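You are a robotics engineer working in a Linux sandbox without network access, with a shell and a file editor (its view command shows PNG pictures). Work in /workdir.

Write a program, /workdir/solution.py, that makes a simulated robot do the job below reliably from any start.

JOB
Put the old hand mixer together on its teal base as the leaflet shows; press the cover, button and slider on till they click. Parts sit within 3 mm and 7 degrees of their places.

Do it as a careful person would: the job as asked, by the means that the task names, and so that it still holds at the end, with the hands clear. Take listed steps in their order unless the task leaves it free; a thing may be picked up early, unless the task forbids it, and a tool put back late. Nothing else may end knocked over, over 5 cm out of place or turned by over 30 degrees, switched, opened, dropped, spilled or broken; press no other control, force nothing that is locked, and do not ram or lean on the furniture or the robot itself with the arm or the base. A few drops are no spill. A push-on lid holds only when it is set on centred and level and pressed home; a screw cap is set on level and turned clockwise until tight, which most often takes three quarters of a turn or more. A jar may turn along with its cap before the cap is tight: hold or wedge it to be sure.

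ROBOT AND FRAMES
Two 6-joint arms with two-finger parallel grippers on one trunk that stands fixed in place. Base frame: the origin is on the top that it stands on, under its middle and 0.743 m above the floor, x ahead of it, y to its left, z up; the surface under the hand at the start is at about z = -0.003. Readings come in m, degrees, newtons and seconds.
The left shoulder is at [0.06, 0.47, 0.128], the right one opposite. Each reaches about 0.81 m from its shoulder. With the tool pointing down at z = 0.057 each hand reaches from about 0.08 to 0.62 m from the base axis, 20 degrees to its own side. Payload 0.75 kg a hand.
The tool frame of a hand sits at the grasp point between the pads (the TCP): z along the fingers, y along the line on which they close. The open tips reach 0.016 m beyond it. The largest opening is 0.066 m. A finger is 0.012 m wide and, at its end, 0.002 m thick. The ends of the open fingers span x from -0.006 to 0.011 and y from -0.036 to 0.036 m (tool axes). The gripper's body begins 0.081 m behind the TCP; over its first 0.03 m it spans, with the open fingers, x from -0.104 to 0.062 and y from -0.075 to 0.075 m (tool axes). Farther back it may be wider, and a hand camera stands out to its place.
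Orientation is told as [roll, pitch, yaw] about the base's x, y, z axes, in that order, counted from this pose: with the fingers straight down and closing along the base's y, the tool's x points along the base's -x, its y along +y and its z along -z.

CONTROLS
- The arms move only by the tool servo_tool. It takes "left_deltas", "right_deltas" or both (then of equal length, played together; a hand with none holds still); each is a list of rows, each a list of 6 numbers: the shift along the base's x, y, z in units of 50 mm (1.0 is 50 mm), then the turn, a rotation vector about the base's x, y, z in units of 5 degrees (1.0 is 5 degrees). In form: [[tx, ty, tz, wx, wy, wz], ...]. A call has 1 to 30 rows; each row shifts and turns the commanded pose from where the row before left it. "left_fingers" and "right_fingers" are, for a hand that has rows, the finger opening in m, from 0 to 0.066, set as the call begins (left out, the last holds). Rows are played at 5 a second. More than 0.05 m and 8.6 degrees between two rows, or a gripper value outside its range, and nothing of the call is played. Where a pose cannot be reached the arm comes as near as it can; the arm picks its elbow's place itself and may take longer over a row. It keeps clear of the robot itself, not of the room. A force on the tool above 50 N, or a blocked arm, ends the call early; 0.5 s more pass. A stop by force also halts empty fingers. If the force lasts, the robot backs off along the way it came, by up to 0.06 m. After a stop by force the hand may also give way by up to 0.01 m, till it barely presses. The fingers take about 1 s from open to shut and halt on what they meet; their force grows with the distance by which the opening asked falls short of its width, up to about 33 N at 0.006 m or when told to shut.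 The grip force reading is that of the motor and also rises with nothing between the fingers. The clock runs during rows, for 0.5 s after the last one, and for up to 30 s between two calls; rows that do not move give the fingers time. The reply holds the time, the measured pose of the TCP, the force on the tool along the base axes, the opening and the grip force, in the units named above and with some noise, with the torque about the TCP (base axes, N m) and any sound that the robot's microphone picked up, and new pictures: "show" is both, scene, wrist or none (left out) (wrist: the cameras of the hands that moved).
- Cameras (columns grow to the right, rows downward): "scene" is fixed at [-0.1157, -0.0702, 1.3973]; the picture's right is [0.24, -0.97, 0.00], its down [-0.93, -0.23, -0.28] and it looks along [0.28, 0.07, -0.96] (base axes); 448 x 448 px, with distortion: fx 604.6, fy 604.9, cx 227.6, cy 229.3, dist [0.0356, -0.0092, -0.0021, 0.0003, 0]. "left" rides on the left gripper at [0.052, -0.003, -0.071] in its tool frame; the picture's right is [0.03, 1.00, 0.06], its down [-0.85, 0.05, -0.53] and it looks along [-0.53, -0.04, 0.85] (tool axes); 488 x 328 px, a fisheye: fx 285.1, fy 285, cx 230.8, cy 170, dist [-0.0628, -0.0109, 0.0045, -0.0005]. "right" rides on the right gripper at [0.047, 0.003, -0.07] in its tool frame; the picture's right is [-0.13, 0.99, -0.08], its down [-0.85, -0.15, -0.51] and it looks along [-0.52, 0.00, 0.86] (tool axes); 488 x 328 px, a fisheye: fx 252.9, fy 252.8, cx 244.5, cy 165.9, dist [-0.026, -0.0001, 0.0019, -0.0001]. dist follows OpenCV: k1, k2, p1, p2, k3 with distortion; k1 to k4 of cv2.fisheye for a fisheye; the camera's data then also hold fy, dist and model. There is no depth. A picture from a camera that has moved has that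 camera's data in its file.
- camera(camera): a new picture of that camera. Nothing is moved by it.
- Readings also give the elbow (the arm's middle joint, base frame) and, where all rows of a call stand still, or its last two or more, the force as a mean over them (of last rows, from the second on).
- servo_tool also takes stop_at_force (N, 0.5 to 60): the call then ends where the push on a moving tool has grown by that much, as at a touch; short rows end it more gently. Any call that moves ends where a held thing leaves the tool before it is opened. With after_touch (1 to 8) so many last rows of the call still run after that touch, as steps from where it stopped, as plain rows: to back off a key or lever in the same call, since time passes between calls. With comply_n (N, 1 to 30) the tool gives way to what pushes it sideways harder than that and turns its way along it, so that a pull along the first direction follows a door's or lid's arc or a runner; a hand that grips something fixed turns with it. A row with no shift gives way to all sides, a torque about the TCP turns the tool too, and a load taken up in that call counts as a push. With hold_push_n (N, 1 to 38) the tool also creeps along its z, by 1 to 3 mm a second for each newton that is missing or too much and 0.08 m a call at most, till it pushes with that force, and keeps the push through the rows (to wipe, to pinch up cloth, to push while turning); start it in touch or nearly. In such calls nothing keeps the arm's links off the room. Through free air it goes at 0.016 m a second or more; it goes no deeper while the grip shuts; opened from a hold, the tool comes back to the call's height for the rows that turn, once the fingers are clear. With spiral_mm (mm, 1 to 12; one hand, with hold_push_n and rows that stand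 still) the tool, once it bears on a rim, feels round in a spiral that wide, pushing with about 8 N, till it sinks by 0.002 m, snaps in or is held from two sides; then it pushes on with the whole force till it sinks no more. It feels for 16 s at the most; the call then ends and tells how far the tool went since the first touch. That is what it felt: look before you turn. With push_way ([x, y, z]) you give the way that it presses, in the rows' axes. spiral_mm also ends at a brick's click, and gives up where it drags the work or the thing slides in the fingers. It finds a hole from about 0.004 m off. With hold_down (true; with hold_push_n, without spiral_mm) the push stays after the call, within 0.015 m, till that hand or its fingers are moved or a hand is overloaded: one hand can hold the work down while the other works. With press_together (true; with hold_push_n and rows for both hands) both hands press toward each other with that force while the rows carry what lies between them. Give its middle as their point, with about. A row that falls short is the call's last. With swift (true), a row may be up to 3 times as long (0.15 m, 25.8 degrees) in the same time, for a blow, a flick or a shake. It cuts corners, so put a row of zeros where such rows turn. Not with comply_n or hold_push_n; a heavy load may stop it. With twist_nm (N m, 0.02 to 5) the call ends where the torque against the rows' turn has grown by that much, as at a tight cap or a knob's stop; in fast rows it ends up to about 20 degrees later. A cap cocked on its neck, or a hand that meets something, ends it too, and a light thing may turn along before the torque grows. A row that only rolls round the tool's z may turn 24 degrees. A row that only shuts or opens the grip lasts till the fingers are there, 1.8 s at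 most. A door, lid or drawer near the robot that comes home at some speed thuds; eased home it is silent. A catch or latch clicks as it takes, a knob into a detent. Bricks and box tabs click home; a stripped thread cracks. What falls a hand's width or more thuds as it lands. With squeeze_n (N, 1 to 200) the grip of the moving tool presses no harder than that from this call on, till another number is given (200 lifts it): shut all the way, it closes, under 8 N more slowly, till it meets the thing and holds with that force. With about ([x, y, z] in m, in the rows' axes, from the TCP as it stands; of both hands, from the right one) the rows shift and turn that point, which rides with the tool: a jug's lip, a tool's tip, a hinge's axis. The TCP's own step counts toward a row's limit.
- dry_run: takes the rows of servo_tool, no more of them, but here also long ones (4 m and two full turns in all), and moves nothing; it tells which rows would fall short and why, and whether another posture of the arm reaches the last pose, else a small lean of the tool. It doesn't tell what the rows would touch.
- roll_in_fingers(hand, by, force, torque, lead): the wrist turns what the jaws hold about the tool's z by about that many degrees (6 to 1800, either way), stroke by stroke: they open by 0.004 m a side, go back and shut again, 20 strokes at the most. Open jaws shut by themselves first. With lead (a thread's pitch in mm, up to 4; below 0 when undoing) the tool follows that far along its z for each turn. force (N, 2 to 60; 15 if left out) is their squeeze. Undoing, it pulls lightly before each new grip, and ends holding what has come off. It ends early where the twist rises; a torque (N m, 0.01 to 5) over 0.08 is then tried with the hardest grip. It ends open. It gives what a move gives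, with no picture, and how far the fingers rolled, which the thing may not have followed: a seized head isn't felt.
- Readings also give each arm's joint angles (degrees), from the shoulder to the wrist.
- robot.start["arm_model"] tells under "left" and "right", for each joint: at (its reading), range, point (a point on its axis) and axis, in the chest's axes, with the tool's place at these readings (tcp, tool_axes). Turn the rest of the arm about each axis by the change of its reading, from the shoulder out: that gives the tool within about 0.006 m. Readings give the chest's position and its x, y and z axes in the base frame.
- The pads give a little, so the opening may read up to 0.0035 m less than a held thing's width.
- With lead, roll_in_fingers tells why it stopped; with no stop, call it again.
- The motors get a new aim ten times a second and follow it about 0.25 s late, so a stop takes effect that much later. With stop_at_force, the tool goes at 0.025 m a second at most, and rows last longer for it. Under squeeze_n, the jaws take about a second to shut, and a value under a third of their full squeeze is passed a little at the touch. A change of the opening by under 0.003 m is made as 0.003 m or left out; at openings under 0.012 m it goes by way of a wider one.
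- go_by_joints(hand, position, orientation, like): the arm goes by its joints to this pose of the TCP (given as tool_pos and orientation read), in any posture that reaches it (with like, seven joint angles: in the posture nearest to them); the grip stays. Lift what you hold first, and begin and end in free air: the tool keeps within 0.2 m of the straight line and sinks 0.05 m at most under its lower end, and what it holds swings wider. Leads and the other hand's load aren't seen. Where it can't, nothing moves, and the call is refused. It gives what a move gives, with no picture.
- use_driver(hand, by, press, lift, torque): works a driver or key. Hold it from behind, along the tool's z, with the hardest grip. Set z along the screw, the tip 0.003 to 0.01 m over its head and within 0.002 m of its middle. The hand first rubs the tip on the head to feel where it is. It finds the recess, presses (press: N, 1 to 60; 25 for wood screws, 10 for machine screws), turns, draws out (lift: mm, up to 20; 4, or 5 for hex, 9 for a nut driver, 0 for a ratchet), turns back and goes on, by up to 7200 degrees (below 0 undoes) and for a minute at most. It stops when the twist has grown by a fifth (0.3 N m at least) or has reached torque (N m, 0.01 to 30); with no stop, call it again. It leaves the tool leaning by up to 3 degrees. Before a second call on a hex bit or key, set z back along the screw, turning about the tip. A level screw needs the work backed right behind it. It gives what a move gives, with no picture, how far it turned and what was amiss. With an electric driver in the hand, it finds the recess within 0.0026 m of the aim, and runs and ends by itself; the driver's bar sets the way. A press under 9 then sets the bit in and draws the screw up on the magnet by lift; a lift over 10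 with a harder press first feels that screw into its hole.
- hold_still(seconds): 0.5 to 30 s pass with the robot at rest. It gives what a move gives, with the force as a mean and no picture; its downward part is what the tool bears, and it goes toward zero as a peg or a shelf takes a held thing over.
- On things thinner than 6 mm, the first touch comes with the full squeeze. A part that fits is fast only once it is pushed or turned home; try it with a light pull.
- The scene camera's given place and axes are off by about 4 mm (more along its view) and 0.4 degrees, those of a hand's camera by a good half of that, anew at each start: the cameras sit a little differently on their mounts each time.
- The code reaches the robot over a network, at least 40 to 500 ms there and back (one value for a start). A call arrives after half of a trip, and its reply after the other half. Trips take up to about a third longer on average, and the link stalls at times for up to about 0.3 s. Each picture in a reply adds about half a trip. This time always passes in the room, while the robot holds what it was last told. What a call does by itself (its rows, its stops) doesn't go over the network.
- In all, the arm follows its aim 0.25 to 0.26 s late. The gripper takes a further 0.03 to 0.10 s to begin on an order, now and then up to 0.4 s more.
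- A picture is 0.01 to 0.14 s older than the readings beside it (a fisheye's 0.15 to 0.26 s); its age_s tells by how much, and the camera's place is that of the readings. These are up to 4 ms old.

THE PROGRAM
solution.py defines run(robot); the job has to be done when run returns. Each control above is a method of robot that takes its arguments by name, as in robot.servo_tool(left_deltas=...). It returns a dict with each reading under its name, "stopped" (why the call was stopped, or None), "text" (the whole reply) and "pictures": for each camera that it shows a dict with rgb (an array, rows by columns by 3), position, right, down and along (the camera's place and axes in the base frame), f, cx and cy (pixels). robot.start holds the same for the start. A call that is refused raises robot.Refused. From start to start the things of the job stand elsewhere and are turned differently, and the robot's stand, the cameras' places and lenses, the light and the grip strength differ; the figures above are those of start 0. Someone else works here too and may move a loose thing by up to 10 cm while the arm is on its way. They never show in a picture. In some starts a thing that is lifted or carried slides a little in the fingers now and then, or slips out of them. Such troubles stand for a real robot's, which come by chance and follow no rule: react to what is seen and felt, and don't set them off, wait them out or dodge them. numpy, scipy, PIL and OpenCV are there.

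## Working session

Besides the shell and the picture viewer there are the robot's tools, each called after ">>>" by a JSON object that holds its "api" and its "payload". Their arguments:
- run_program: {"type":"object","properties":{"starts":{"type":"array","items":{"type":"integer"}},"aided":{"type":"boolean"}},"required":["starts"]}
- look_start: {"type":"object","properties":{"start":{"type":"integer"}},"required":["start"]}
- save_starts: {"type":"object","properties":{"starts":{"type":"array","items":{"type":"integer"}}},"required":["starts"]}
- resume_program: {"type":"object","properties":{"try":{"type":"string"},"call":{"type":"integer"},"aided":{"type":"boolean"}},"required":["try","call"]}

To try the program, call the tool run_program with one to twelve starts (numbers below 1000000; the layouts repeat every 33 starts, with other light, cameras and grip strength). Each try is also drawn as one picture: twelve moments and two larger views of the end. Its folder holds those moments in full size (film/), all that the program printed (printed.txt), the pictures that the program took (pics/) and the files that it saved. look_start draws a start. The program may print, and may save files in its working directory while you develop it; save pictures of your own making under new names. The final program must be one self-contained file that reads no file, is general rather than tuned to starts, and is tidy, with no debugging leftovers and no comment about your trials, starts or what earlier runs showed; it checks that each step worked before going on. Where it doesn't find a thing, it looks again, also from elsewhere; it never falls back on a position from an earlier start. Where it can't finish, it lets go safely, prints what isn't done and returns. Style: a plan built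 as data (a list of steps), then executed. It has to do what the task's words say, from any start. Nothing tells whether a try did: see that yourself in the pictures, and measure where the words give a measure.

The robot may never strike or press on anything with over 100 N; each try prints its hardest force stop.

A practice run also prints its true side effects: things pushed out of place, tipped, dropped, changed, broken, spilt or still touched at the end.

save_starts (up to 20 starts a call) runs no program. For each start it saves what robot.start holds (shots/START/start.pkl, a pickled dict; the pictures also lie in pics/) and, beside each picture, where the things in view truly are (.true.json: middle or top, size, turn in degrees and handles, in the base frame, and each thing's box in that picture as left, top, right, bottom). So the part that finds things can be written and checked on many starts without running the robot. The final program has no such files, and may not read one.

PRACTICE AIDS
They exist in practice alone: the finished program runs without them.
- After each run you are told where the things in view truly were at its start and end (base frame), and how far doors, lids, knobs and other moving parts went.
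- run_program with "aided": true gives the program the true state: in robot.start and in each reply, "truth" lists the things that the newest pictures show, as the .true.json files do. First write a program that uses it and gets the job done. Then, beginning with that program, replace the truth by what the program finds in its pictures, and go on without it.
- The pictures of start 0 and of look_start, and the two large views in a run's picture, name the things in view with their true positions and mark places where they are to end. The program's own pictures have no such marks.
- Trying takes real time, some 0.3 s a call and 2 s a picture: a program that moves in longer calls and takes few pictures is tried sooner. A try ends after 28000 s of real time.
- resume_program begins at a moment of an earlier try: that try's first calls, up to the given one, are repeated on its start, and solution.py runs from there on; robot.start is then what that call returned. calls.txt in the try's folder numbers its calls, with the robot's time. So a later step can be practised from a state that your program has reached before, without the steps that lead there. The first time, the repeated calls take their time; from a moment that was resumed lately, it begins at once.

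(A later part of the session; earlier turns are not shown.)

```bash
cd /workdir && cat src/l_skills.py src/m_plan.py
```

```text
from k_sight import *
from z_weights import *

# ---------------------------------------------------------------- looking round

SURVEY = [(0.27, 0.33, -5, 0), (0.25, 0.33, -30, 0), (0.22, 0.12, -28, -20), (0.27, 0.1, -5, 0), (0.33, 0.1, 12, 10), (0.33, 0.33, 12, 0)]
SEARCH = np.array(list(itertools.product((0.13, 0.29, 0.45), np.linspace(-0.45, 0.45, 6), (0.02,))))


class Watcher:
    """Takes the cameras to where they see what needs to be known."""

    def __init__(self, robot):
        self.robot, self.world = robot, World(robot.start)
        self.driver, self.labeller = Driver(robot, self.world), Labeller(WEIGHTS)
        self.arms, self.dice = list(self.world.arms.values()), np.random.default_rng(0)

    def picture(self, arm):
        return self.robot.camera(camera=arm.hand)["pictures"][arm.hand]["rgb"]

    def look(self, arm, doubted=None):
        """Takes in a new picture and gives the things that it shows; how the doubted one lies is worked out afresh."""
        return Sight(self.world, arm, self.labeller(self.picture(arm))).take_in(doubted)

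    def park(self, arm):
        """Takes a hand up and to its own side, out of the other one's way."""
        for x, y, z in ((0.27, 0.38, 0.21), (0.31, 0.34, 0.22), (0.25, 0.3, 0.22)):
            joints = arm.solve(shift(x, y * arm.side, z) @ DOWN)
            with contextlib.suppress(NoWay):
                if abs(joints - arm.joints).max() > 3:
                    self.driver.travel(arm, joints, None if self.world.held_by(arm) else OPEN)
                return
        raise NoWay(f"the {arm.hand} arm can't get out of the way")

    def go_and_see(self, targets, watched, distances, rise, avoid, sweep=()):
        """Takes the nearest free hand to where its camera sees the targets and gives that arm, or None."""
        for arm in sorted(self.arms, key=lambda arm: -arm.side * targets[:, 1].mean()):
            if not self.world.held_by(arm):
                if not self.world.held_by(self.world.mate(arm)):
                    self.park(self.world.mate(arm))
                for _ in range(3):
                    joints = viewpoint(self.world, arm, targets, watched, distances, rise, avoid, sweep, self.dice)
                    if joints is None:
                        break
                    avoid.append(apply(arm.pose(joints), arm.camera.value[:3, 3]) - targets.mean(0))
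                    with contextlib.suppress(NoWay):
                        self.driver.travel(arm, joints, OPEN)
                        return arm
        return None

    def survey(self, _step):
        """Looks over the table with both hands, which also tells how the arms truly stand."""
        world, views = self.world, []
        for arm in self.arms:
            self.park(world.mate(arm))
            for x, y, pitch, yaw in SURVEY:
                self.driver.travel(arm, arm.solve(shift(x, y * arm.side, 0.205) @ rz(yaw * arm.side) @ ry(-pitch) @ DOWN), OPEN)
                views.append((arm, self.driver.reply, self.picture(arm)))
                Sight(world, arm, self.labeller(views[-1][2]), 4).take_in()

        def once_more():
            for arm, reply, rgb in views:
                world.read(reply)
                yield Sight(world, arm, self.labeller(rgb), 1.5)

        backdrops = [(sight.arm.lens, inv(sight.arm.camera.pose()), {label: 2 * sight.chances[label] - sight.chances[BACKDROP]
                                                                    for label in (PINE, CARD)}) for sight in once_more()]
        locate(world.board, PINE, backdrops, self.dice)
        rise = np.median([0, *(world.hovering(part)[1] for part in world.parts if part.found)])
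        world.board.put(shift(z=rise) @ world.board.value, doubt((0, 0, 2.5), 0))
        world.leaflet.value[2, 3] = world.table()
        for thing, label in ((world.board, PINE), (world.leaflet, CARD)):
            locate(thing, label, backdrops, self.dice)
        for sight in once_more():
            sight.take_in()
        for part in world.parts:
            self.search(part)

    def search(self, thing):
        """Looks where a thing was and where something like it has shown, then all over the table, until it is found."""
        spots = sorted(SEARCH, key=lambda spot: length(spot - thing.middle()))
        spots[:0] = [thing.middle()] * 2 * bool(thing.clearest)
        for count in itertools.count():
            if thing.found or not spots:
                return
            hinted = thing.hints and count % 2 == 0
            spot, near = (thing.hints.pop(), 0.14 + thing.shape.radius) if hinted else (spots.pop(0), 0.18)
            arm = self.go_and_see(spot + circle(30, 0, corners=6) * MM, 0.05, (near, near + 0.1), 60, [self.dice.normal(size=3)])
            if arm:
                self.look(arm)

    def inspect(self, thing):
        """Looks at a thing from close by until it is clear where and how it lies."""
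        sides = [arm.camera.pose()[:3, 3] - thing.middle() for arm in self.arms if thing.carrier]
        for count in range(7):
            self.search(thing)
            if not thing.found:
                break
            before, radius = thing.pose(), thing.shape.radius
            points = thing.shape.cloud(radius / 1.5) * 0.7 + thing.shape.middle * 0.3
            if not thing.faced():
                sides += [before[:3, 0], before[:3, 1], -before[:3, 0]]
            arm = self.go_and_see(apply(thing.sized(), points), 1.5 * radius, (0.12 + radius, 0.2 + radius), 50, sides)
            if arm and thing in self.look(arm, thing) and thing.turn_between(before, thing.pose()) < 20 and (thing.faced() or count > 3):
                return
            thing.found &= bool(thing.carrier) or count != 3
        raise Trouble(f"the {thing.kind} can't be made out")


# ---------------------------------------------------------------- taking and carrying things

class Handler(Watcher):
    """Picks things up, passes them from hand to hand and puts them down."""

    def __init__(self, robot):
        super().__init__(robot)
        self.grasps = {}

    def stand_off(self, thing, tool):
        """The tool's pose drawn back until the fingertips are clear of the thing."""
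        points = apply(inv(tool @ TIP) @ thing.sized(), thing.shape.cloud(2.5 * MM))
        return tool @ shift(z=np.clip(points[length(points[:, :2]) < 0.02, 2].min(initial=0) - 0.012, -0.075, -0.04))

    def take(self, thing, leg):
        """Closes a hand on a thing that lies about or that the other hand holds."""
        world, driver, arm, grasp = self.world, self.driver, leg.arm, leg.grasp
        tool, opening = thing.tool_for(thing.pose(), grasp.frames[0], leg.start), spread_for(grasp.width, grasp.spare)
        driver.travel(arm, arm.solve(self.stand_off(thing, tool)), spread_for(grasp.width, 0.03))
        for back, slack in ((0.016, doubt(15, 20)), (0.0015, doubt(6, 15))):
            seen = thing in self.look(arm, thing if back > 0.01 else None)
            before, tool = tool, thing.tool_for(thing.pose(), grasp.frames[0], leg.start)
            if thing.misses or not (seen or thing.carrier or back < 0.01) or (abs(step_between(before, tool)) > slack).any():
                raise Trouble(f"the {thing.kind} is not where it was")
            space = Space(world, arm, opening, [thing], other=not thing.carrier)
            if space.gap(arm.solve(tool), 0.01) < -1.5 * MM:
                raise Trouble(f"something is in the way at the {thing.kind}")
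            if arm.opening > opening + 2 * MM:
                driver.grip(arm, opening)
            driver.glide(arm, tool @ shift(z=-back), rest=1)
        if driver.settle(arm, tool) > 3 * MM:
            raise Trouble(f"the fingers don't get round the {thing.kind}")
        driver.grip(arm, 0)
        if not -4 * MM < arm.opening - grasp.width < 2.5 * MM:
            raise Trouble(f"the fingers have no proper hold of the {thing.kind}")
        giver = thing.carrier
        thing.pass_to(arm)
        slip = step_between(TIP, inv(arm.pose()) @ tool @ TIP) * (1, 0, 1, 0, 1, 0)
        thing.put(arm.pose() @ nudged(TIP, slip) @ inv(grasp.frames[0] @ TIP), doubt((0.7, 0.25, 0.7), (0.8, 1.5, 0.8)))
        thing.grounded, thing.gripped = False, arm.opening
        if giver:
            self.let_go(giver, thing)
            self.park(giver)
        else:
            driver.glide(arm, shift(z=0.04) @ arm.pose(), 0.2, free=False, rest=1)
        self.check_hold(arm, thing)

    def check_hold(self, arm, thing):
        """Sees how a thing sits in the fingers after it has been moved."""
        if thing.carrier is not arm:
            raise Trouble(f"the {thing.kind} has slipped out of the fingers")
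        thing.unsettle(doubt((1, 0.3, 1), 4) if thing is self.world.cover else doubt((1, 0.1, 1), (0.4, 1.2, 0.4)), TIP)
        return self.look(arm)

    def let_go(self, arm, thing):
        self.driver.relax(arm)
        self.driver.grip(arm, spread_for(arm.opening, 7 * MM))
        if thing.carrier is arm:
            thing.pass_to(None)
            thing.unsettle(doubt(1, 2))
        self.driver.glide(arm, self.stand_off(thing, arm.pose()), 0.2, free=False, rest=1)

    def put_down(self, arm, thing, frame, like):
        """Sets what the hand holds on the board in that pose, with the tool about as in `like`."""
        self.driver.travel(arm, arm.solve(shift(z=0.03) @ thing.tool_for(frame, inv(thing.value), like)))
        self.check_hold(arm, thing)
        tool = thing.tool_for(frame, inv(thing.value), like)
        self.driver.glide(arm, shift(z=4 * MM) @ tool)
        self.driver.sink(arm, shift(z=-0.5 * MM) @ tool)
        self.let_go(arm, thing)
        self.look(arm)

    def set_aside(self, arm):
        thing = self.world.held_by(arm)
        tool = setting_down(self.world, arm, thing, self.dice)
        self.put_down(arm, thing, tool @ thing.value, tool)

    def fetch(self, thing, goals):
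        """Gets a thing into a grasp in which it can be set at one of the goals; gives the last leg of its way."""
        world, ahead = self.world, []
        if thing.kind not in self.grasps:
            self.grasps[thing.kind] = grasps_of(world, thing)
        for _ in range(5):
            self.inspect(thing)
            for count, limit, spare in ((0, 8, SPARE), (80, np.inf, SPARE), (160, np.inf, SPARE / 2)):
                grasps = [grasp._replace(spare=spare) for grasp in self.grasps[thing.kind]]
                stops = ahead + resting_places(world, thing, count, self.dice)
                legs = Itinerary(world, thing, grasps, goals(), stops, self.dice).legs(limit)
                if legs:
                    break
            else:
                raise Trouble(f"there is no way to get hold of the {thing.kind}")
            self.park(world.mate(legs[0].arm))
            while True:
                leg = legs.pop(0)
                thing.tried.append(leg.start)
                self.take(thing, leg)
                thing.tried.pop()
                if not leg.hands_over:
                    break
                meeting = leg.end @ inv(leg.grasp.frames[0])
                for _ in range(2):
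                    self.driver.travel(leg.arm, leg.arm.solve(thing.tool_for(meeting, inv(thing.value), leg.end)))
                    self.check_hold(leg.arm, thing)
            if not legs:
                return leg
            self.put_down(leg.arm, thing, leg.end @ inv(leg.grasp.frames[0]), leg.end)
            ahead = [each.end @ inv(each.grasp.frames[0]) for each in legs[:-1] if not each.hands_over]
        raise Trouble(f"the {thing.kind} doesn't come to lie as it is needed")
from l_skills import *

# ---------------------------------------------------------------- putting the mixer together

# at: a part's seat in the base, or the point on the part that is pressed (mm); mouths: how far above its seat it passes
# a narrow place; host: the parts over which it goes; proud: how far above its seat it rests until it is pressed.
Step = namedtuple("Step", "skill kind at mouths host proud", defaults=(None, (), None, 0))
PLAN = [
    Step("survey", "table"),
    Step("place", "base"),
    Step("fit", "capacitor", (-26, -21, 4), (14,)),
    Step("fit", "switch", (-26, 21, 4), (18,)),
    Step("fit", "gear", (-60, -17.5, 4), (14,)),
    Step("fit", "gear", (-60, 17.5, 4), (14,)),
    Step("fit", "motor", (22, 0, 4), (12,)),
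    Step("fit", "bridge", (-60, 0, 35), (11,), "gear"),
    Step("fit", "spring", (-60, 0, 43), (24,), "bridge"),
    Step("fit", "plunger", (-60, 0, 57), (10,), "bridge"),
    Step("fit", "cover", (0, 0, 26), (20, 5), "plunger", 1.5),
    Step("press", "cover", (21, 0, 101.5)),
    Step("fit", "button", (-60, 0, 85), (10,), "plunger", 1.5),
    Step("press", "button", (0, 0, 15.1)),
    Step("fit", "slider", (-26, 21, 82), (10,), "switch", 1),
    Step("press", "slider", (0, 0, 14)),
]
TRIES, LIGHT_PUSH, FIRM_PUSH = 6, 4, 46


class Assembler(Handler):
    """Carries out the steps of the plan."""

    def __init__(self, robot):
        super().__init__(robot)
        self.done = {}

    def place(self, _step):
        """Moves the base to where it stands firm and both hands reach it, unless it stands so already."""
        world, base = self.world, self.world.base
        self.inspect(base)
        places = work_places(world, self.dice)
        if places and awkwardness(world, base.pose()) > places[0][1] + 2:
            leg = self.fetch(base, lambda: work_places(world, self.dice))
            self.put_down(leg.arm, base, leg.end @ inv(leg.grasp.frames[0]), leg.end)
            self.inspect(base)
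            if angle(base.pose()[:3, 2], UP) > 2:
                raise Trouble("the base doesn't stand level")

    def seat(self, step, height=0.0):
        """A part's pose so many mm above its seat, over its hosts as these really stand; far down it sets them straight."""
        base, hosts = self.world.base, [(done.at, part) for done, part in self.done.items() if done[:2] == ("fit", step.host)]
        at = np.add(step.at, height * UP) * MM * base.size()
        if hosts and height > step.mouths[0] - 6:
            leans = [apply(part.sized(part.value), 2 * part.shape.middle * UP) - np.multiply(seat, MM * base.size()) for seat, part in hosts]
            at[:2] += np.clip(np.mean(leans, 0)[:2], -4 * MM, 4 * MM)
        return base.pose() @ pose(at)

    def height(self, thing, step):
        return apply(inv(self.seat(step)), thing.pose()[:3, 3])[2] / MM / thing.size()

    def sits(self, thing, step):
        """Whether a part is in its seat, or, while it is held, so far in that it will drop into it."""
        seat, slack = self.seat(step), 1 + isinstance(thing.carrier, Arm) * min(step.mouths[-1] / 6 - 0.7, 1.5)
        return (length((seat - thing.pose())[:2, 3]) < (4 if step.host else 2.5) * MM
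                and abs(self.height(thing, step) - step.proud) < 1.8 * slack
                and thing.turn_between(seat, thing.pose()) < min(np.degrees(3.5 * MM / thing.shape.radius), 7) * slack)

    def watch(self, thing, step, sides, sweep):
        """Takes the free hand to where it sees a held part meet its seat, from another side than before."""
        foot = thing.shape.points[thing.shape.points[:, 2] < MM]
        foot = foot[np.argsort(-length(foot))[:len(foot) // 2 + 1]]
        mouth = foot if thing is self.world.cover else foot * 0.6
        targets = np.r_[apply(thing.sized(), foot + 2 * MM * UP), apply(thing.sized(), foot + 9 * MM * UP),
                        apply(self.seat(step, step.mouths[-1] - 2), mouth)]
        near = 0.115 + thing.shape.radius * 0.7 * (thing.shape.radius > 0.05)
        return self.go_and_see(targets, 2 * length(foot).max(), (near, near + 0.11), 15 if step.host else 35, sides, sweep)

    def lower(self, arm, thing, step, like):
        """Lines a held part up over its seat and lowers it until it sits there."""
        world, driver, base, sides = self.world, self.driver, self.world.base, []
        watcher = world.mate(arm)

        def tool(height):
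            return thing.tool_for(self.seat(step, height), inv(thing.value), like)

        def look(*arms):
            before = base.pose()
            for each in arms:
                self.look(each)
            if thing.carrier is not arm or not base.found or (abs(step_between(before, base.pose())) > doubt(8, 8)).any():
                raise Trouble(f"the {thing.kind} or the base has moved")

        def make_sure(views):
            """Looks from so many new sides, and from more while the part's place is vague or the watcher is in the way."""
            for count in range(views + 2):
                sweep = arm.solve(np.array([tool(0), tool(step.mouths[0] + 5), tool(0) @ shift(z=-0.05)]))
                if (count >= views and (world.vagueness(thing) < 0.5 * MM or not views)
                        and Space(world, watcher, sweep=sweep).gap(watcher.joints) > 3 * MM):
                    return
                if self.watch(thing, step, sides, sweep):
                    look(watcher)
                else:
                    self.park(watcher)

        for _ in range(3):
            driver.travel(arm, arm.solve(tool(step.mouths[0] + 22)))
            if base not in self.check_hold(arm, thing) and base.misses:
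                self.inspect(base)
            if length(step_between(arm.pose(), tool(step.mouths[0] + 22))[:3]) < 8 * MM:
                break
        driver.glide(arm, tool(step.mouths[0] + 7))
        for attempt in range(12):
            make_sure(0 if attempt % 3 else 1 if attempt else 2)
            mouths = [mouth for mouth in step.mouths if mouth < self.height(thing, step) + 6] or step.mouths
            aside = pose(self.dice.normal(0, 0.07 * MM * attempt, 3) * (1, 1, 0))
            if self.height(thing, step) < mouths[0] + 1:
                driver.glide(arm, shift(z=(tool(mouths[0] + 3) - arm.pose())[2, 3]) @ arm.pose(), 0.1, free=False)
            driver.settle(arm, aside @ tool(mouths[0] + 3), thing.value[:3, 3], (0.5, 0.5, 1.3))
            if driver.sink(arm, aside @ tool(mouths[0] - 4.5)) < 2.5 * MM:
                if driver.sink(arm, tool(mouths[1] + 4 if mouths[1:] else step.proud - 1)) > 2.5 * MM:
                    driver.press(arm, LIGHT_PUSH)
            base.unsettle(doubt((0.8, 0.8, 0.05), (0.02, 0.02, 0.6)))
            thing.unsettle(doubt((0.4, 0.1, 0.5), (0.5, 1.2, 0.5)), TIP)
            look(arm, watcher)
            if self.sits(thing, step):
                return make_sure(0)
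        raise Trouble(f"the {thing.kind} doesn't go into its seat")

    def fit(self, step):
        """Takes a part to its seat, and sees that it stays there."""
        world = self.world
        thing = min((part for part in world.parts if part.kind == step.kind and not part.fitted),
                    key=lambda part: (not part.found, len(part.tried), length(part.middle() - self.seat(step)[:3, 3])))
        rest = np.add(step.at, step.proud * UP) * MM * thing.size()
        if not world.base.found:
            self.inspect(world.base)
        if thing.found and length((thing.pose() - self.seat(step))[:3, 3]) < 8 * MM:
            self.inspect(thing)
        if not (thing.found and self.sits(thing, step)):
            leg = self.fetch(thing, lambda: [(self.seat(step, step.proud), 0)])
            self.lower(leg.arm, thing, step, leg.end)
            self.let_go(leg.arm, thing)
            world.base.unsettle(doubt((0.5, 0.5, 0.05), (0.02, 0.02, 0.4)))
            thing.unsettle(doubt((0.5, 0.5, 3), 2))
            world.seat(thing, rest, doubt(1.2, 2.5))
            try:
                if not sum(thing in self.look(arm) for arm in self.arms):
                    self.inspect(thing)
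                for _ in range(2):
                    if not self.sits(thing, step):
                        self.inspect(thing)
            finally:
                thing.pass_to(None)
            if not self.sits(thing, step):
                raise Trouble(f"the {thing.kind} has not dropped into its seat")
        world.seat(thing, rest, doubt((0.6, 0.6, 0.3), 1.0))
        thing.fitted = True
        return thing

    def press(self, step):
        """Presses a part with the closed fingertips until it clicks."""
        world, driver = self.world, self.driver
        thing = next(part for part in world.parts if part.kind == step.kind)
        if driver.clicks <= sum(done.skill == "press" for done in self.done):
            arm, tool = pressing(world, thing, apply(thing.sized(), np.multiply(step.at, MM)), self.dice)
            self.park(world.mate(arm))
            driver.travel(arm, arm.solve(shift(z=0.025) @ tool))
            self.look(arm)
            miss = apply(thing.sized(), np.multiply(step.at, MM)) - apply(tool, TIP[:3, 3])
            if length(miss) > 8 * MM or not world.base.found:
                self.inspect(world.base)
                raise Trouble("the mixer has moved")
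            driver.grip(arm, 0)
            driver.settle(arm, pose(miss + 4 * MM * UP) @ tool, within=(0.8, 0.8, 2))
            driver.glide(arm, pose(miss - 1.5 * MM * UP) @ tool, 0.06, free=False)
            clicked = driver.press(arm, FIRM_PUSH)
            driver.glide(arm, shift(z=0.03) @ arm.pose(), free=False)
            world.base.unsettle(doubt((2, 2, 0.05), (0.02, 0.02, 1.5)))
            thing.put(shift(z=-1.3 * MM * clicked) @ thing.pose(), doubt(0.3, 0.3), keep=1.0)
            self.inspect(thing)
            if not clicked:
                raise Trouble(f"the {thing.kind} doesn't click")
        return thing

    def free_hands(self):
        """Puts down what the hands hold and takes them out of the way."""
        for arm in sorted(self.arms, key=lambda arm: bool(self.world.held_by(arm))):
            with contextlib.suppress(Trouble, self.robot.Refused):
                if not self.world.held_by(arm):
                    self.driver.grip(arm, spread_for(arm.opening, 7 * MM))
                self.driver.withdraw(arm)
                if self.world.held_by(arm):
                    self.set_aside(arm)
                self.park(arm)

    def pending(self, plan):
        """The steps that are still to do, among them those whose part has come off again."""
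        self.done = {step: part for step, part in self.done.items() if part is None or part.fitted}
        return [step for step in plan if step not in self.done]

    def carry_out(self, plan):
        failures = dict.fromkeys(plan, 0)
        while (steps := self.pending(plan)) and failures[steps[0]] < TRIES:
            failures[steps[0]] += 1
            try:
                self.done[steps[0]] = getattr(self, steps[0].skill)(steps[0])
            except (Trouble, self.robot.Refused) as trouble:
                print(f"{steps[0].skill} {steps[0].kind}: {trouble}")
                self.free_hands()
        self.free_hands()
        return steps


def run(robot):
    left = Assembler(robot).carry_out(PLAN)
    print("Not done: " + ", ".join(f"{step.skill} {step.kind}" for step in left) if left else "The mixer is together.")
```

```bash
cd /workdir && cat src/k_sight.py src/g_world.py
```

```text
from j_choice import *

# ---------------------------------------------------------------- finding and following the things in pictures

OWN, NOT_OWN, BESIDE, BACKDROP = range(LABELS, LABELS + 4)
SHIFTED, SLID = doubt((4, 4, 2), (4, 4, 8)), doubt((5, 0.4, 5), (2, 10, 2))
ANYWHERE, ON_THE_GROUND = doubt(40, 30), doubt((40, 40, 8), 30)
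QUARTERS = (0, 90, 180, 270)
# A fit of a shape to a picture: its pose before the camera, the readings that it gives (rows @ change = misses, for the
# pose and the scale), the change that it stands for, and how many points of its outline show, and what share of them fit.
Fit = namedtuple("Fit", "frame rows misses step count support", defaults=(None,) * 4 + (0, 0.0))


class Study:
    """The search for one thing in one picture. Frames are given in the camera's frame."""

    def __init__(self, sight, thing):
        world = sight.world
        self.sight, self.thing, self.shape, self.lens = sight, thing, thing.shape, sight.arm.lens
        self.eye = inv(sight.arm.camera.pose())
        self.load = [part for part in world.parts if part.carrier is thing]
        self.others = [] if thing.kind == "fingers" else world.bodies(self.eye, [thing, *self.load])
        own = sight.chances[self.shape.own].sum(0)
        sight.chances[OWN:BACKDROP] = own, 1 - own, 1 - sight.chances[np.union1d(self.shape.own, ROBOT)].sum(0)

    def staged(self, frame):
        return [(self.shape, self.thing.sized(frame)), *((part.shape, part.sized(frame @ part.value)) for part in self.load)]

    def rows(self):
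        """How its pose before the camera, and its scale, change with each number of the belief."""
        rows = adjoint(inv(self.thing.pose())) @ (self.thing.sway() - self.sight.arm.camera.sway())
        return np.r_[rows, np.eye(1, rows.shape[1], self.thing.scale.slots[0])]

    def edges(self, rays, aside, sides, reach):
        """How many pixels aside of each ray the one label gives way to the other, and how clearly."""
        taps = np.arange(-reach - 1, reach + 2, 1.25)
        pixels = self.lens.pixels(rays)[:, None]
        before, after = self.sight.read(sides.T[..., None], pixels + taps[:, None] * (self.lens.pixels(rays + aside)[:, None] - pixels))
        near, far = (before - after)[:, 1:-2], (before - after)[:, 2:-1]
        places = taps[1:-2] + 1.25 * np.clip(near / np.maximum(near - far, 1e-6), 0, 1)
        clear = (near > 0) * (far <= 0) * np.maximum(before[:, :-3], before[:, 1:-2]) * np.maximum(after[:, 2:-1], after[:, 3:])
        best = np.arange(len(rays)), (clear * np.exp(-(places / reach) ** 2)).argmax(1)
        return places[best], clear[best]

    def fit(self, expected, frame, spread, reaches):
        """Draws the outline onto the labels' borders; spread: how sure the expected pose and the scale are."""
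        stiffness, focal, drawn, grown = inv(spread), self.lens.focal[0], None, 0.0
        for reach in reaches:
            if drawn is None or (abs(step_between(drawn, frame)) > doubt(1.5, 2.5)).any():
                drawn, (points, tangents, labels, own) = frame, outline(self.staged(frame) + self.others, self.lens)
                spots = apply(self.thing.sized(frame), points)
                rim = ((own == np.isin(labels, self.shape.own)).all(1) & ~own.all(1))[:, None]
                sides = np.where(rim, np.where(own, OWN, np.where(labels == ROBOT, NOT_OWN, BESIDE)), labels)
                shows = (length(spots) > 0.07) & ((labels == ROBOT).any(1) | (self.sight.read(ROBOT, self.lens.pixels(spots)) < 0.3))
                points, tangents, sides, outward = points[shows], tangents[shows], sides[shows], (own @ [1, -1])[shows]
                if len(points) < 8:
                    return Fit()
            local = points * (self.thing.size() + grown)
            spots = apply(frame, local)
            aside, pixel = unit(np.cross(spots, tangents @ frame[:3, :3].T)), length(spots) / focal
            misses, clear = self.edges(unit(spots), aside / focal, sides, reach)
            pull = aside @ frame[:3, :3] / pixel[:, None]
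            slopes = np.c_[pull, np.radians(np.cross(local, pull)), (local * pull).sum(1)]
            slopes[:, 5] *= self.thing.turns is not ROUND
            step, change = np.r_[step_between(np.eye(4), inv(expected) @ frame), grown], np.zeros(7)
            for width in (reach, 0.6 * reach, 0.5 * reach):
                weights = clear / (1 + ((misses - slopes @ change) / width) ** 2) ** 2 / (0.6 + (0.3 * MM / pixel) ** 2) * (3 / reach)
                change = np.linalg.solve(slopes.T * weights @ slopes + stiffness, slopes.T * weights @ misses - stiffness @ step)
            frame, grown = frame @ nudged(np.eye(4), change[:6]), grown + change[6]
        shared = slopes[:, :6] * doubt(0.05 + 0.15 * pixel.mean() / MM, 0.15) * self.sight.roughness
        table = np.c_[shared, 0.25 * outward, slopes, misses + slopes @ step] * np.sqrt(weights)[:, None]
        table = np.linalg.qr(np.r_[table, np.eye(7, 15)], "r")[7:14, 7:]
        support = np.mean(np.minimum(clear / 0.3, 1) * np.exp(-((misses - slopes @ change) / 2) ** 2))
        return Fit(frame, table[:, :7], table[:, 7], step + change, len(points), support)

    def slide(self, frames, cells, reach):
        """Shifts poses, which share their middle's ray, by up to `reach` cells to where they cover the most of their
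        own labels; the thing's radius spans `cells`. Gives the new poses and the share of the labels that each explains."""
        middles = apply(self.thing.sized(frames), self.shape.middle)
        distance, facing, wide = length(middles[0]), swing(UP, middles[0]), 2 * cells + 1
        cell = np.tan(np.arcsin(min(self.shape.radius / distance, 0.8))) / cells
        grid = np.moveaxis(np.indices([wide + 2 * reach] * 2) - cells - reach, 0, -1) * cell @ facing.T[:2]
        rays = unit(grid + facing[:, 2])
        pixels = self.lens.pixels(rays)
        depth, _, label, _ = cast(self.others, rays.reshape(-1, 3))
        free = self.lens.shows(rays) & ((depth > distance - self.shape.radius) & ~np.isin(label, self.shape.own)).reshape(len(rays), -1)
        own, backdrop = self.sight.read(np.array([OWN, BACKDROP])[:, None, None], pixels) * free
        labels = np.r_[self.shape.own, HOLE]
        gains = self.sight.read(labels[:, None, None], pixels) * free + own / 2 - 1.5 * backdrop
        inner = rays[reach:reach + wide, reach:reach + wide].reshape(-1, 3)
        masks = np.array([cast(self.staged(frame), inner)[2] == labels[:, None] for frame in frames]).reshape(len(frames), -1)
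        windows = np.lib.stride_tricks.sliding_window_view(gains, (len(labels), wide, wide))
        scores = masks @ windows.reshape(-1, masks.shape[1]).T / (1.5 * own.sum() + 2)
        shifts = grid[cells:-cells, cells:-cells].reshape(-1, 3)
        best = (scores - 0.002 * length(shifts) / cell).argmax(1)
        return pose(shifts[best] * length(middles)[:, None]) @ frames, scores.max(1)

    def track(self, spread):
        """Fits it close to where it is expected."""
        frame = expected = self.eye @ self.thing.pose()
        across = (np.eye(3) - np.outer(*[unit(frame[:3, 3])] * 2)) @ frame[:3, :3]
        turn = np.sqrt(spread.diagonal()[3:5 if self.thing.turns is ROUND else 6].max())
        off = 2.5 * np.sqrt((across @ spread[:3, :3] @ across.T).trace())
        reach = max(off, 2 * np.radians(turn) * self.shape.radius) * self.lens.focal[0] / length(frame[:3, 3])
        if reach > 5 and self.shape.radius < 0.05:
            frame = self.slide(frame[None], 10, min(int(10 * off / self.shape.radius) + 1, 14))[0][0]
        return self.fit(expected, frame, spread, (24, 16, 10, 6, 4, 3)[np.searchsorted([-20, -14, -8, -5], -reach):])

    def absent(self):
        """Whether the picture shows something else where a good part of it should be in plain view."""
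        frame = self.eye @ self.thing.pose()
        spots = apply(self.thing.sized(frame), self.shape.cloud(self.shape.radius / 5))
        robot, beside = self.sight.read(np.array([[ROBOT], [BESIDE]]), self.lens.pixels(spots))
        free = self.lens.shows(spots, 15) & (cast(self.staged(frame) + self.others, unit(spots))[1] == 0) & (robot < 0.3)
        free &= length(spots) > 0.07
        area = free.mean() * (self.shape.radius * self.lens.focal[0] / length(frame[:3, 3])) ** 2
        return free.mean() > 0.25 and area > 60 and beside[free].mean() > (0.4 if self.load else 0.8)

    def recognise(self, ray, ground):
        """Tries each way in which it may lie on the ground where the ray points. Gives the best fit and its score."""
        thing, camera = self.thing, inv(self.eye)
        frames = np.concatenate([rz([0] if thing.turns is ROUND and abs(rest[2]) == 1 else range(0, 360, 20))
                                 @ pose(axes=swing(np.array(rest, float), UP)) for rest in thing.rests])
        way = camera[:3, :3] @ ray
        heights = ground - apply(thing.sized(frames), self.shape.points - self.shape.middle)[..., 2].min(1)
        frames[:, :3, 3] = (camera[:3, 3] + np.outer(np.maximum((heights - camera[2, 3]) / way[2], 0.05), way)
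                            - apply(thing.sized(frames), self.shape.middle))
        shifted, scores = self.slide(self.eye @ frames, 9, 5)
        tried, best = [], (Fit(), -np.inf)
        for number in np.argsort(-scores):
            if len(tried) == 5 or scores[number] < max(0.15, scores.max() - 0.25):
                break
            if all(thing.turn_between(frames[number], other) > 45 for other in tried):
                tried.append(frames[number])
                doubts = np.pad(adjoint(pose(axes=frames[number, :3, :3].T)) * doubt((60, 60, 10), (6, 6, 30)), (0, 1))
                doubts[6, 6] = 1e-4
                reaches = (16, 12, 8, 6, 4, 3, 3)[0 if self.shape.radius > 0.05 else 3:]
                fit = self.fit(self.eye @ frames[number], shifted[number], doubts @ doubts.T, reaches)
                best = max(best, (fit, self.score(fit)), key=lambda each: each[1])
        return best

    def score(self, fit):
        return self.slide(fit.frame[None], 20, 0)[1][0] + fit.support / 2 if fit.count else -np.inf


class Sight:
    """A picture of a hand's camera, and what it adds to the belief."""

    def __init__(self, world, arm, chances, roughness=1.0):
        """roughness: by how much less than usual the picture is to be trusted."""
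        self.world, self.arm, self.roughness = world, arm, roughness
        self.chances = np.pad(chances, ((0, 4), (0, 0), (0, 0)))
        self.chances[BACKDROP] = chances[[ROOM, PINE, CARD]].sum(0)
        self.fits, self.amiss = {}, set()
        arm.refresh_play()

    def read(self, labels, pixels):
        right, down = np.moveaxis(pixels / 2 - 0.25, -1, 0)
        return map_coordinates(self.chances, np.broadcast_arrays(labels, down, right), order=1, mode="nearest")

    def follow(self, thing):
        """Finds a thing about where it should be. Tells whether it is there, or None if that can't be told."""
        belief = self.world.belief
        if not self.arm.lens.shows(apply(inv(self.arm.camera.pose()) @ thing.sized(), thing.shape.cloud(thing.shape.radius / 3))).any():
            return None
        study = Study(self, thing)
        rows = study.rows()
        spread = rows @ belief.spread @ rows.T
        fit = study.track(spread)
        if not fit.count:
            return None
        strange = belief.surprise(fit.rows @ rows, fit.misses) > 5.5
        if fit.count > 20 and fit.support < 0.3:
            self.amiss.add(thing)
        if thing.kind == "fingers" or thing.fitted:
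            if strange or fit.support < 0.6:
                return False if thing in self.amiss and study.absent() else None
        elif strange or fit.support < 0.65:
            motion = (SLID, TIP) if isinstance(thing.carrier, Arm) else (SHIFTED, pose(thing.value[:3, 3]))
            doubts = np.pad(adjoint(inv(thing.value) @ motion[1]) * motion[0], (0, 1))
            wide = study.track(spread + doubts @ doubts.T)
            if wide.support > max(0.6, fit.support + (0 if strange else 0.12)) and wide.count > 15:
                fit = wide
                thing.unsettle(*motion)
                thing.grounded = False
            elif strange or fit.support < 0.45:
                return False if thing in self.amiss and study.absent() else None
        belief.correct(fit.rows @ rows, fit.misses)
        self.fits[thing] = fit
        return True

    def blobs(self, thing):
        """The rays to the patches that bear a thing's labels, the largest first, with the spots where they point."""
        mask = (self.chances[thing.shape.own].sum(0) > 0.5).astype(np.uint8)
        patches = cv2.connectedComponents(cv2.dilate(mask, np.ones((3, 3)), iterations=1 + int(thing.shape.radius / 0.02)))[1] * mask
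        areas, camera, lens = np.bincount(patches.ravel())[1:], self.arm.camera.pose(), self.arm.lens
        for number in np.argsort(-areas)[:3]:
            ray = unit(lens.rays(np.argwhere(patches == number + 1)[::1 + areas[number] // 100, ::-1] * 2 + 0.5).mean(0))
            way = camera[:3, :3] @ ray
            distance = (camera[2, 3] - self.world.board.value[2, 3] - thing.shape.radius / 3) / max(-way[2], 0.01)
            spot = camera[:3, 3] + distance * way
            if 0 < spot[0] < 0.62 and abs(spot[1]) < 0.6 and areas[number] * (2 * distance / lens.focal[0]) ** 2 > 0.1 * thing.shape.radius ** 2:
                yield ray, spot

    def discover(self, thing):
        """Seeks a thing all over the picture, and takes what it finds if that is better than what was known."""
        world, study, followed = self.world, Study(self, thing), self.fits.get(thing)
        twins = [part for part in world.parts if part.kind == thing.kind and part is not thing and part.found]
        least = study.score(followed) + 0.04 if followed else 0.95 if thing.fitted or thing.found and thing not in self.amiss else 0.75
        thing.clearest = max(thing.clearest, followed.count if followed else 0)
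        for ray, spot in self.blobs(thing):
            fit, score = study.recognise(ray, world.ground_under(spot) + thing.value[2, 3] * (thing is world.cover and thing.fitted))
            if score < least or fit.support < 0.55 or fit.count < 12:
                if not followed and all(length(spot - part.middle()) > 0.03 for part in (thing, *twins) if part.found):
                    thing.hints.append(spot)
                continue
            frame = inv(study.eye) @ fit.frame
            middle = apply(thing.sized(frame), thing.shape.middle)
            alike = thing.turn_between(frame, thing.pose(), QUARTERS if CONTACTS in thing.shape.own else None) < 20
            if alike and length(middle - thing.middle()) < 0.01 and followed and fit.support < followed.support + 0.15:
                return
            if thing.fitted and thing is not world.cover and length(middle - thing.middle()) < 0.02:
                return
            if all(length(middle - twin.middle()) > 0.02 for twin in twins):
                if thing.fitted and thing is world.cover and angle(frame[:3, 2], UP) < 15:
                    world.base.put(frame @ inv(thing.value), ANYWHERE)
                    world.base.grounded = False
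                else:
                    thing.carrier, thing.fitted = None, False
                    thing.put(frame, ON_THE_GROUND if world.board.found else ANYWHERE)
                world.belief.correct(fit.rows @ study.rows(), fit.misses - fit.rows @ fit.step)
                thing.found, thing.grounded, thing.clearest, thing.votes = True, False, fit.count, 0.0
                self.fits[thing] = fit
                return

    def count_contacts(self, switch):
        """Gathers on which two of its four like sides the switch shows its contacts, and turns it accordingly."""
        frames = inv(self.arm.camera.pose()) @ switch.sized() @ rz(QUARTERS)
        spots = apply(frames, np.array(list(itertools.product((-5, 0, 5), (-9.5,), (26, 31)))) * MM)
        facing = np.maximum((unit(spots) * frames[:, None, :3, 1]).sum(2) - 0.2, 0) * self.arm.lens.shows(spots)
        contacts, bare = self.read(np.array([CONTACTS, BLOCK])[:, None, None], self.arm.lens.pixels(spots))
        switch.votes += (facing * (contacts - bare / 2) * np.minimum(0.2 / length(spots), 1.3) ** 3).mean(1) @ [1, -1, 1, -1]
        if switch.votes < 0:
            switch.put(switch.pose() @ rz(90), doubt(1.5, 3))
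            switch.votes, switch.grounded = -switch.votes, False

    def take_in(self, doubted=None):
        """Brings the belief up to date with this picture; gives the things that it shows."""
        world = self.world
        if self.arm.opening > OPEN - 0.4 * MM and self.roughness > 1:
            self.follow(world.fingers[self.arm])
        for part in world.parts:
            astray = world.base not in self.fits and (world.base.misses or world.base in self.amiss)
            there = self.follow(part) if part.found and not (part.fitted and astray) else None
            part.misses += there is False
            unsure = not there or part is doubted or self.fits[part].count > 1.5 * part.clearest
            if unsure and not part.carrier or part.fitted and (part.misses > 2 or part is world.cover and astray):
                self.discover(part)
            if part in self.fits:
                part.misses, part.hints = 0, []
                if part is world.cover and part.fitted:
                    world.base.found, world.base.misses = True, 0
                    self.fits.setdefault(world.base, Fit())
                if CONTACTS in part.shape.own and not part.carrier:
                    self.count_contacts(part)
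                if world.board.found and not part.carrier and not part.grounded:
                    world.ground(part)
            elif part.misses > 1 and not part.carrier:
                part.found = False
        return self.fits


def locate(thing, label, views, dice):
    """Shifts and turns the board or the leaflet over the table until its face covers what bears its label.
    views: lenses with their eyes, and for each label how much speaks for it at every other pixel."""
    face, half = FACES[label]
    flat = dice.uniform(-1, 1, (900, 2)) * np.add(half, 50)
    inset = (half - abs(flat)).min(1)
    points, signs = apply(face, np.pad(flat, ((0, 0), (0, 1))))[inset < 50] * MM, np.sign(inset[inset < 50])
    for spread in (0.2, 0.1, 0.05) if thing.found else (1, 0.6, 0.3, 0.15, 0.07):
        x, y, turn = np.r_[np.zeros((1, 3)), dice.normal(0, (0.04, 0.06, 7), (70, 3))].T * spread
        frames, scores = shift(x, y) @ thing.value @ rz(turn), 0
        for lens, eye, evidence in views:
            spots = apply(eye @ thing.sized(frames), points)
            right, down = np.moveaxis(np.clip(lens.pixels(spots), 0, lens.size - 1).astype(int) // 2, -1, 0)
            scores += (evidence[label][down, right] * lens.shows(spots)) @ signs
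        thing.value = frames[scores.argmax()]
    thing.found = True
from f_belief import *

# ---------------------------------------------------------------- the work place

PARTS = ("base", "cover", "motor", "switch", "bridge", "plunger", "button", "slider", "capacitor", "spring", "gear", "gear")
POT = Shape(lathe([(165, 0), (165, 260), (0, 260)], ROOM, corners=16))
BOARD_THICKNESS, BOARD_HOLES = 18 * MM, 14 * MM


class World:
    """The arms and the things, as far as they are known."""

    def __init__(self, start):
        self.belief = Belief()
        self.arms = {hand: Arm(self.belief, hand, start) for hand in HANDS}
        self.scale, unscaled = Unknown(self.belief, np.array([0.97]), [0.03]), Unknown(self.belief, np.ones(1), [1e-5])
        self.parts = [Thing(self.belief, kind, self.scale) for kind in PARTS]
        self.base, self.cover = self.parts[:2]
        self.board, self.leaflet = Thing(self.belief, "board", self.scale), Thing(self.belief, "leaflet", unscaled)
        self.board.value = shift(0.33, 0, 0.012) @ rz(-90)
        self.leaflet.value = shift(0.58, 0, self.table()) @ rz(-90)
        self.fingers = {arm: Thing(self.belief, "fingers", unscaled) for arm in self.arms.values()}
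        for arm, fingers in self.fingers.items():
            fingers.carrier = arm
            fingers.put(arm.pose(), doubt(0.15, 0.3))

    def read(self, reply):
        """Takes in the arms' readings; fingers that have closed further have lost what they held."""
        for arm in self.arms.values():
            arm.read(reply)
            held = self.held_by(arm)
            if held and arm.opening < min(held.gripped / 2, 5 * MM):
                held.pass_to(None)
                held.value = shift(z=-self.hovering(held)[1]) @ held.value
                held.found = False

    def mate(self, arm):
        return self.arms[OTHER[arm.hand]]

    def held_by(self, arm):
        return next((part for part in self.parts if part.carrier is arm), None)

    def table(self):
        return self.board.value[2, 3] - BOARD_THICKNESS * self.board.size()

    def above_ground(self, points):
        """How far points are from the board, the table and the wall, which lies well to the right of board and robot."""
        local = abs(apply(inv(self.board.sized()), points) - self.board.shape.middle) - np.ptp(self.board.shape.points, axis=0) / 2
        board = (length(np.maximum(local, 0)) + np.minimum(local.max(-1), 0)) * self.board.size()
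        right = self.board.value[:3, 0]
        wall = max(self.board.value[:3, 3] @ right + 0.565, (0.15, -0.575, 0) @ right) - points @ right
        return np.minimum(np.minimum(board, wall), points[..., 2] - self.table())

    def ground_under(self, point):
        return self.board.value[2, 3] if self.board.covers(point) else self.table()

    def hovering(self, thing):
        """The lowest point of a thing, and its height over what it would stand on."""
        points = apply(thing.sized(), thing.shape.points)
        foot = points[points[:, 2].argmin()]
        ground = self.ground_under(thing.middle())
        if thing.kind == "gear" and ground > max(self.table(), foot[2] + BOARD_HOLES / 2):
            ground -= BOARD_HOLES * thing.size()
        return foot, foot[2] - ground

    def ground(self, thing):
        """Takes in that a loose thing lies on one of its sides on the board or the table, if the pictures bear that out."""
        def assume(rows, misses):
            if self.belief.surprise(rows, misses) < 3:
                self.belief.correct(rows, misses)

        ups = ((thing.pose() @ rz(thing.turns))[:, :3, :3] @ np.transpose(thing.rests)).swapaxes(1, 2)
        turn, rest = np.unravel_index(ups[..., 2].argmax(), ups.shape[:2])
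        slack = 0.25 if np.abs(thing.rests[rest]).max() == 1 else 3.0
        assume(thing.sway()[3:5] / slack, rotation_vector(swing(ups[turn, rest], UP))[:2] / slack)
        foot, height = self.hovering(thing)
        if foot[2] < self.table() - 3 * MM:
            thing.unsettle(doubt(-height / MM, 0))
        rows = adjoint(pose(-foot)) @ (thing.sway() - self.board.sway())
        if thing is self.base or not self.base.covers(foot):
            assume(rows[2:3] / (0.5 * MM), np.array([-height / (0.5 * MM)]))
        thing.grounded = True

    def seat(self, thing, at, doubts):
        """Takes in that a part stands upright at this point of the base."""
        thing.pass_to(self.base)
        rows, slack = np.zeros((5, len(self.belief.spread))), doubts[:5]
        rows[:, thing.slots] = adjoint(pose(axes=thing.value[:3, :3]))[:5] / slack[:, None]
        self.belief.correct(rows, np.r_[at - thing.value[:3, 3], rotation_vector(swing(thing.value[:3, 2], UP))[:2]] / slack)

    def vagueness(self, thing):
        """How unsure it is where the foot of a thing is over the base."""
        rows = (adjoint(pose(-thing.pose()[:3, 3])) @ (thing.sway() - self.base.sway()))[:2]
        return np.sqrt(np.linalg.eigvalsh(rows @ self.belief.spread @ rows.T)[-1])

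    def scenery(self):
        """The leaflet, and the corners to either side of it, in which pots stand."""
        return [(self.leaflet.shape, self.leaflet.value), *((POT, self.board.value @ shift(x, 0.36)) for x in (-0.5, 0.5))]

    def bodies(self, eye, without=(), postures={}):
        """All shapes with their frames as the eye has them; postures: other joints and openings than the arms have now."""
        bodies = [(part.shape, part.sized()) for part in self.parts if part.found and part not in without]
        if self.board.found:
            bodies.append((self.board.shape, shift(z=-2 * MM) @ self.board.sized()))
        bodies += [body for arm in self.arms.values() for body in arm.bodies(*postures.get(arm, ()))]
        return [(shape, eye @ frame) for shape, frame in bodies]
```

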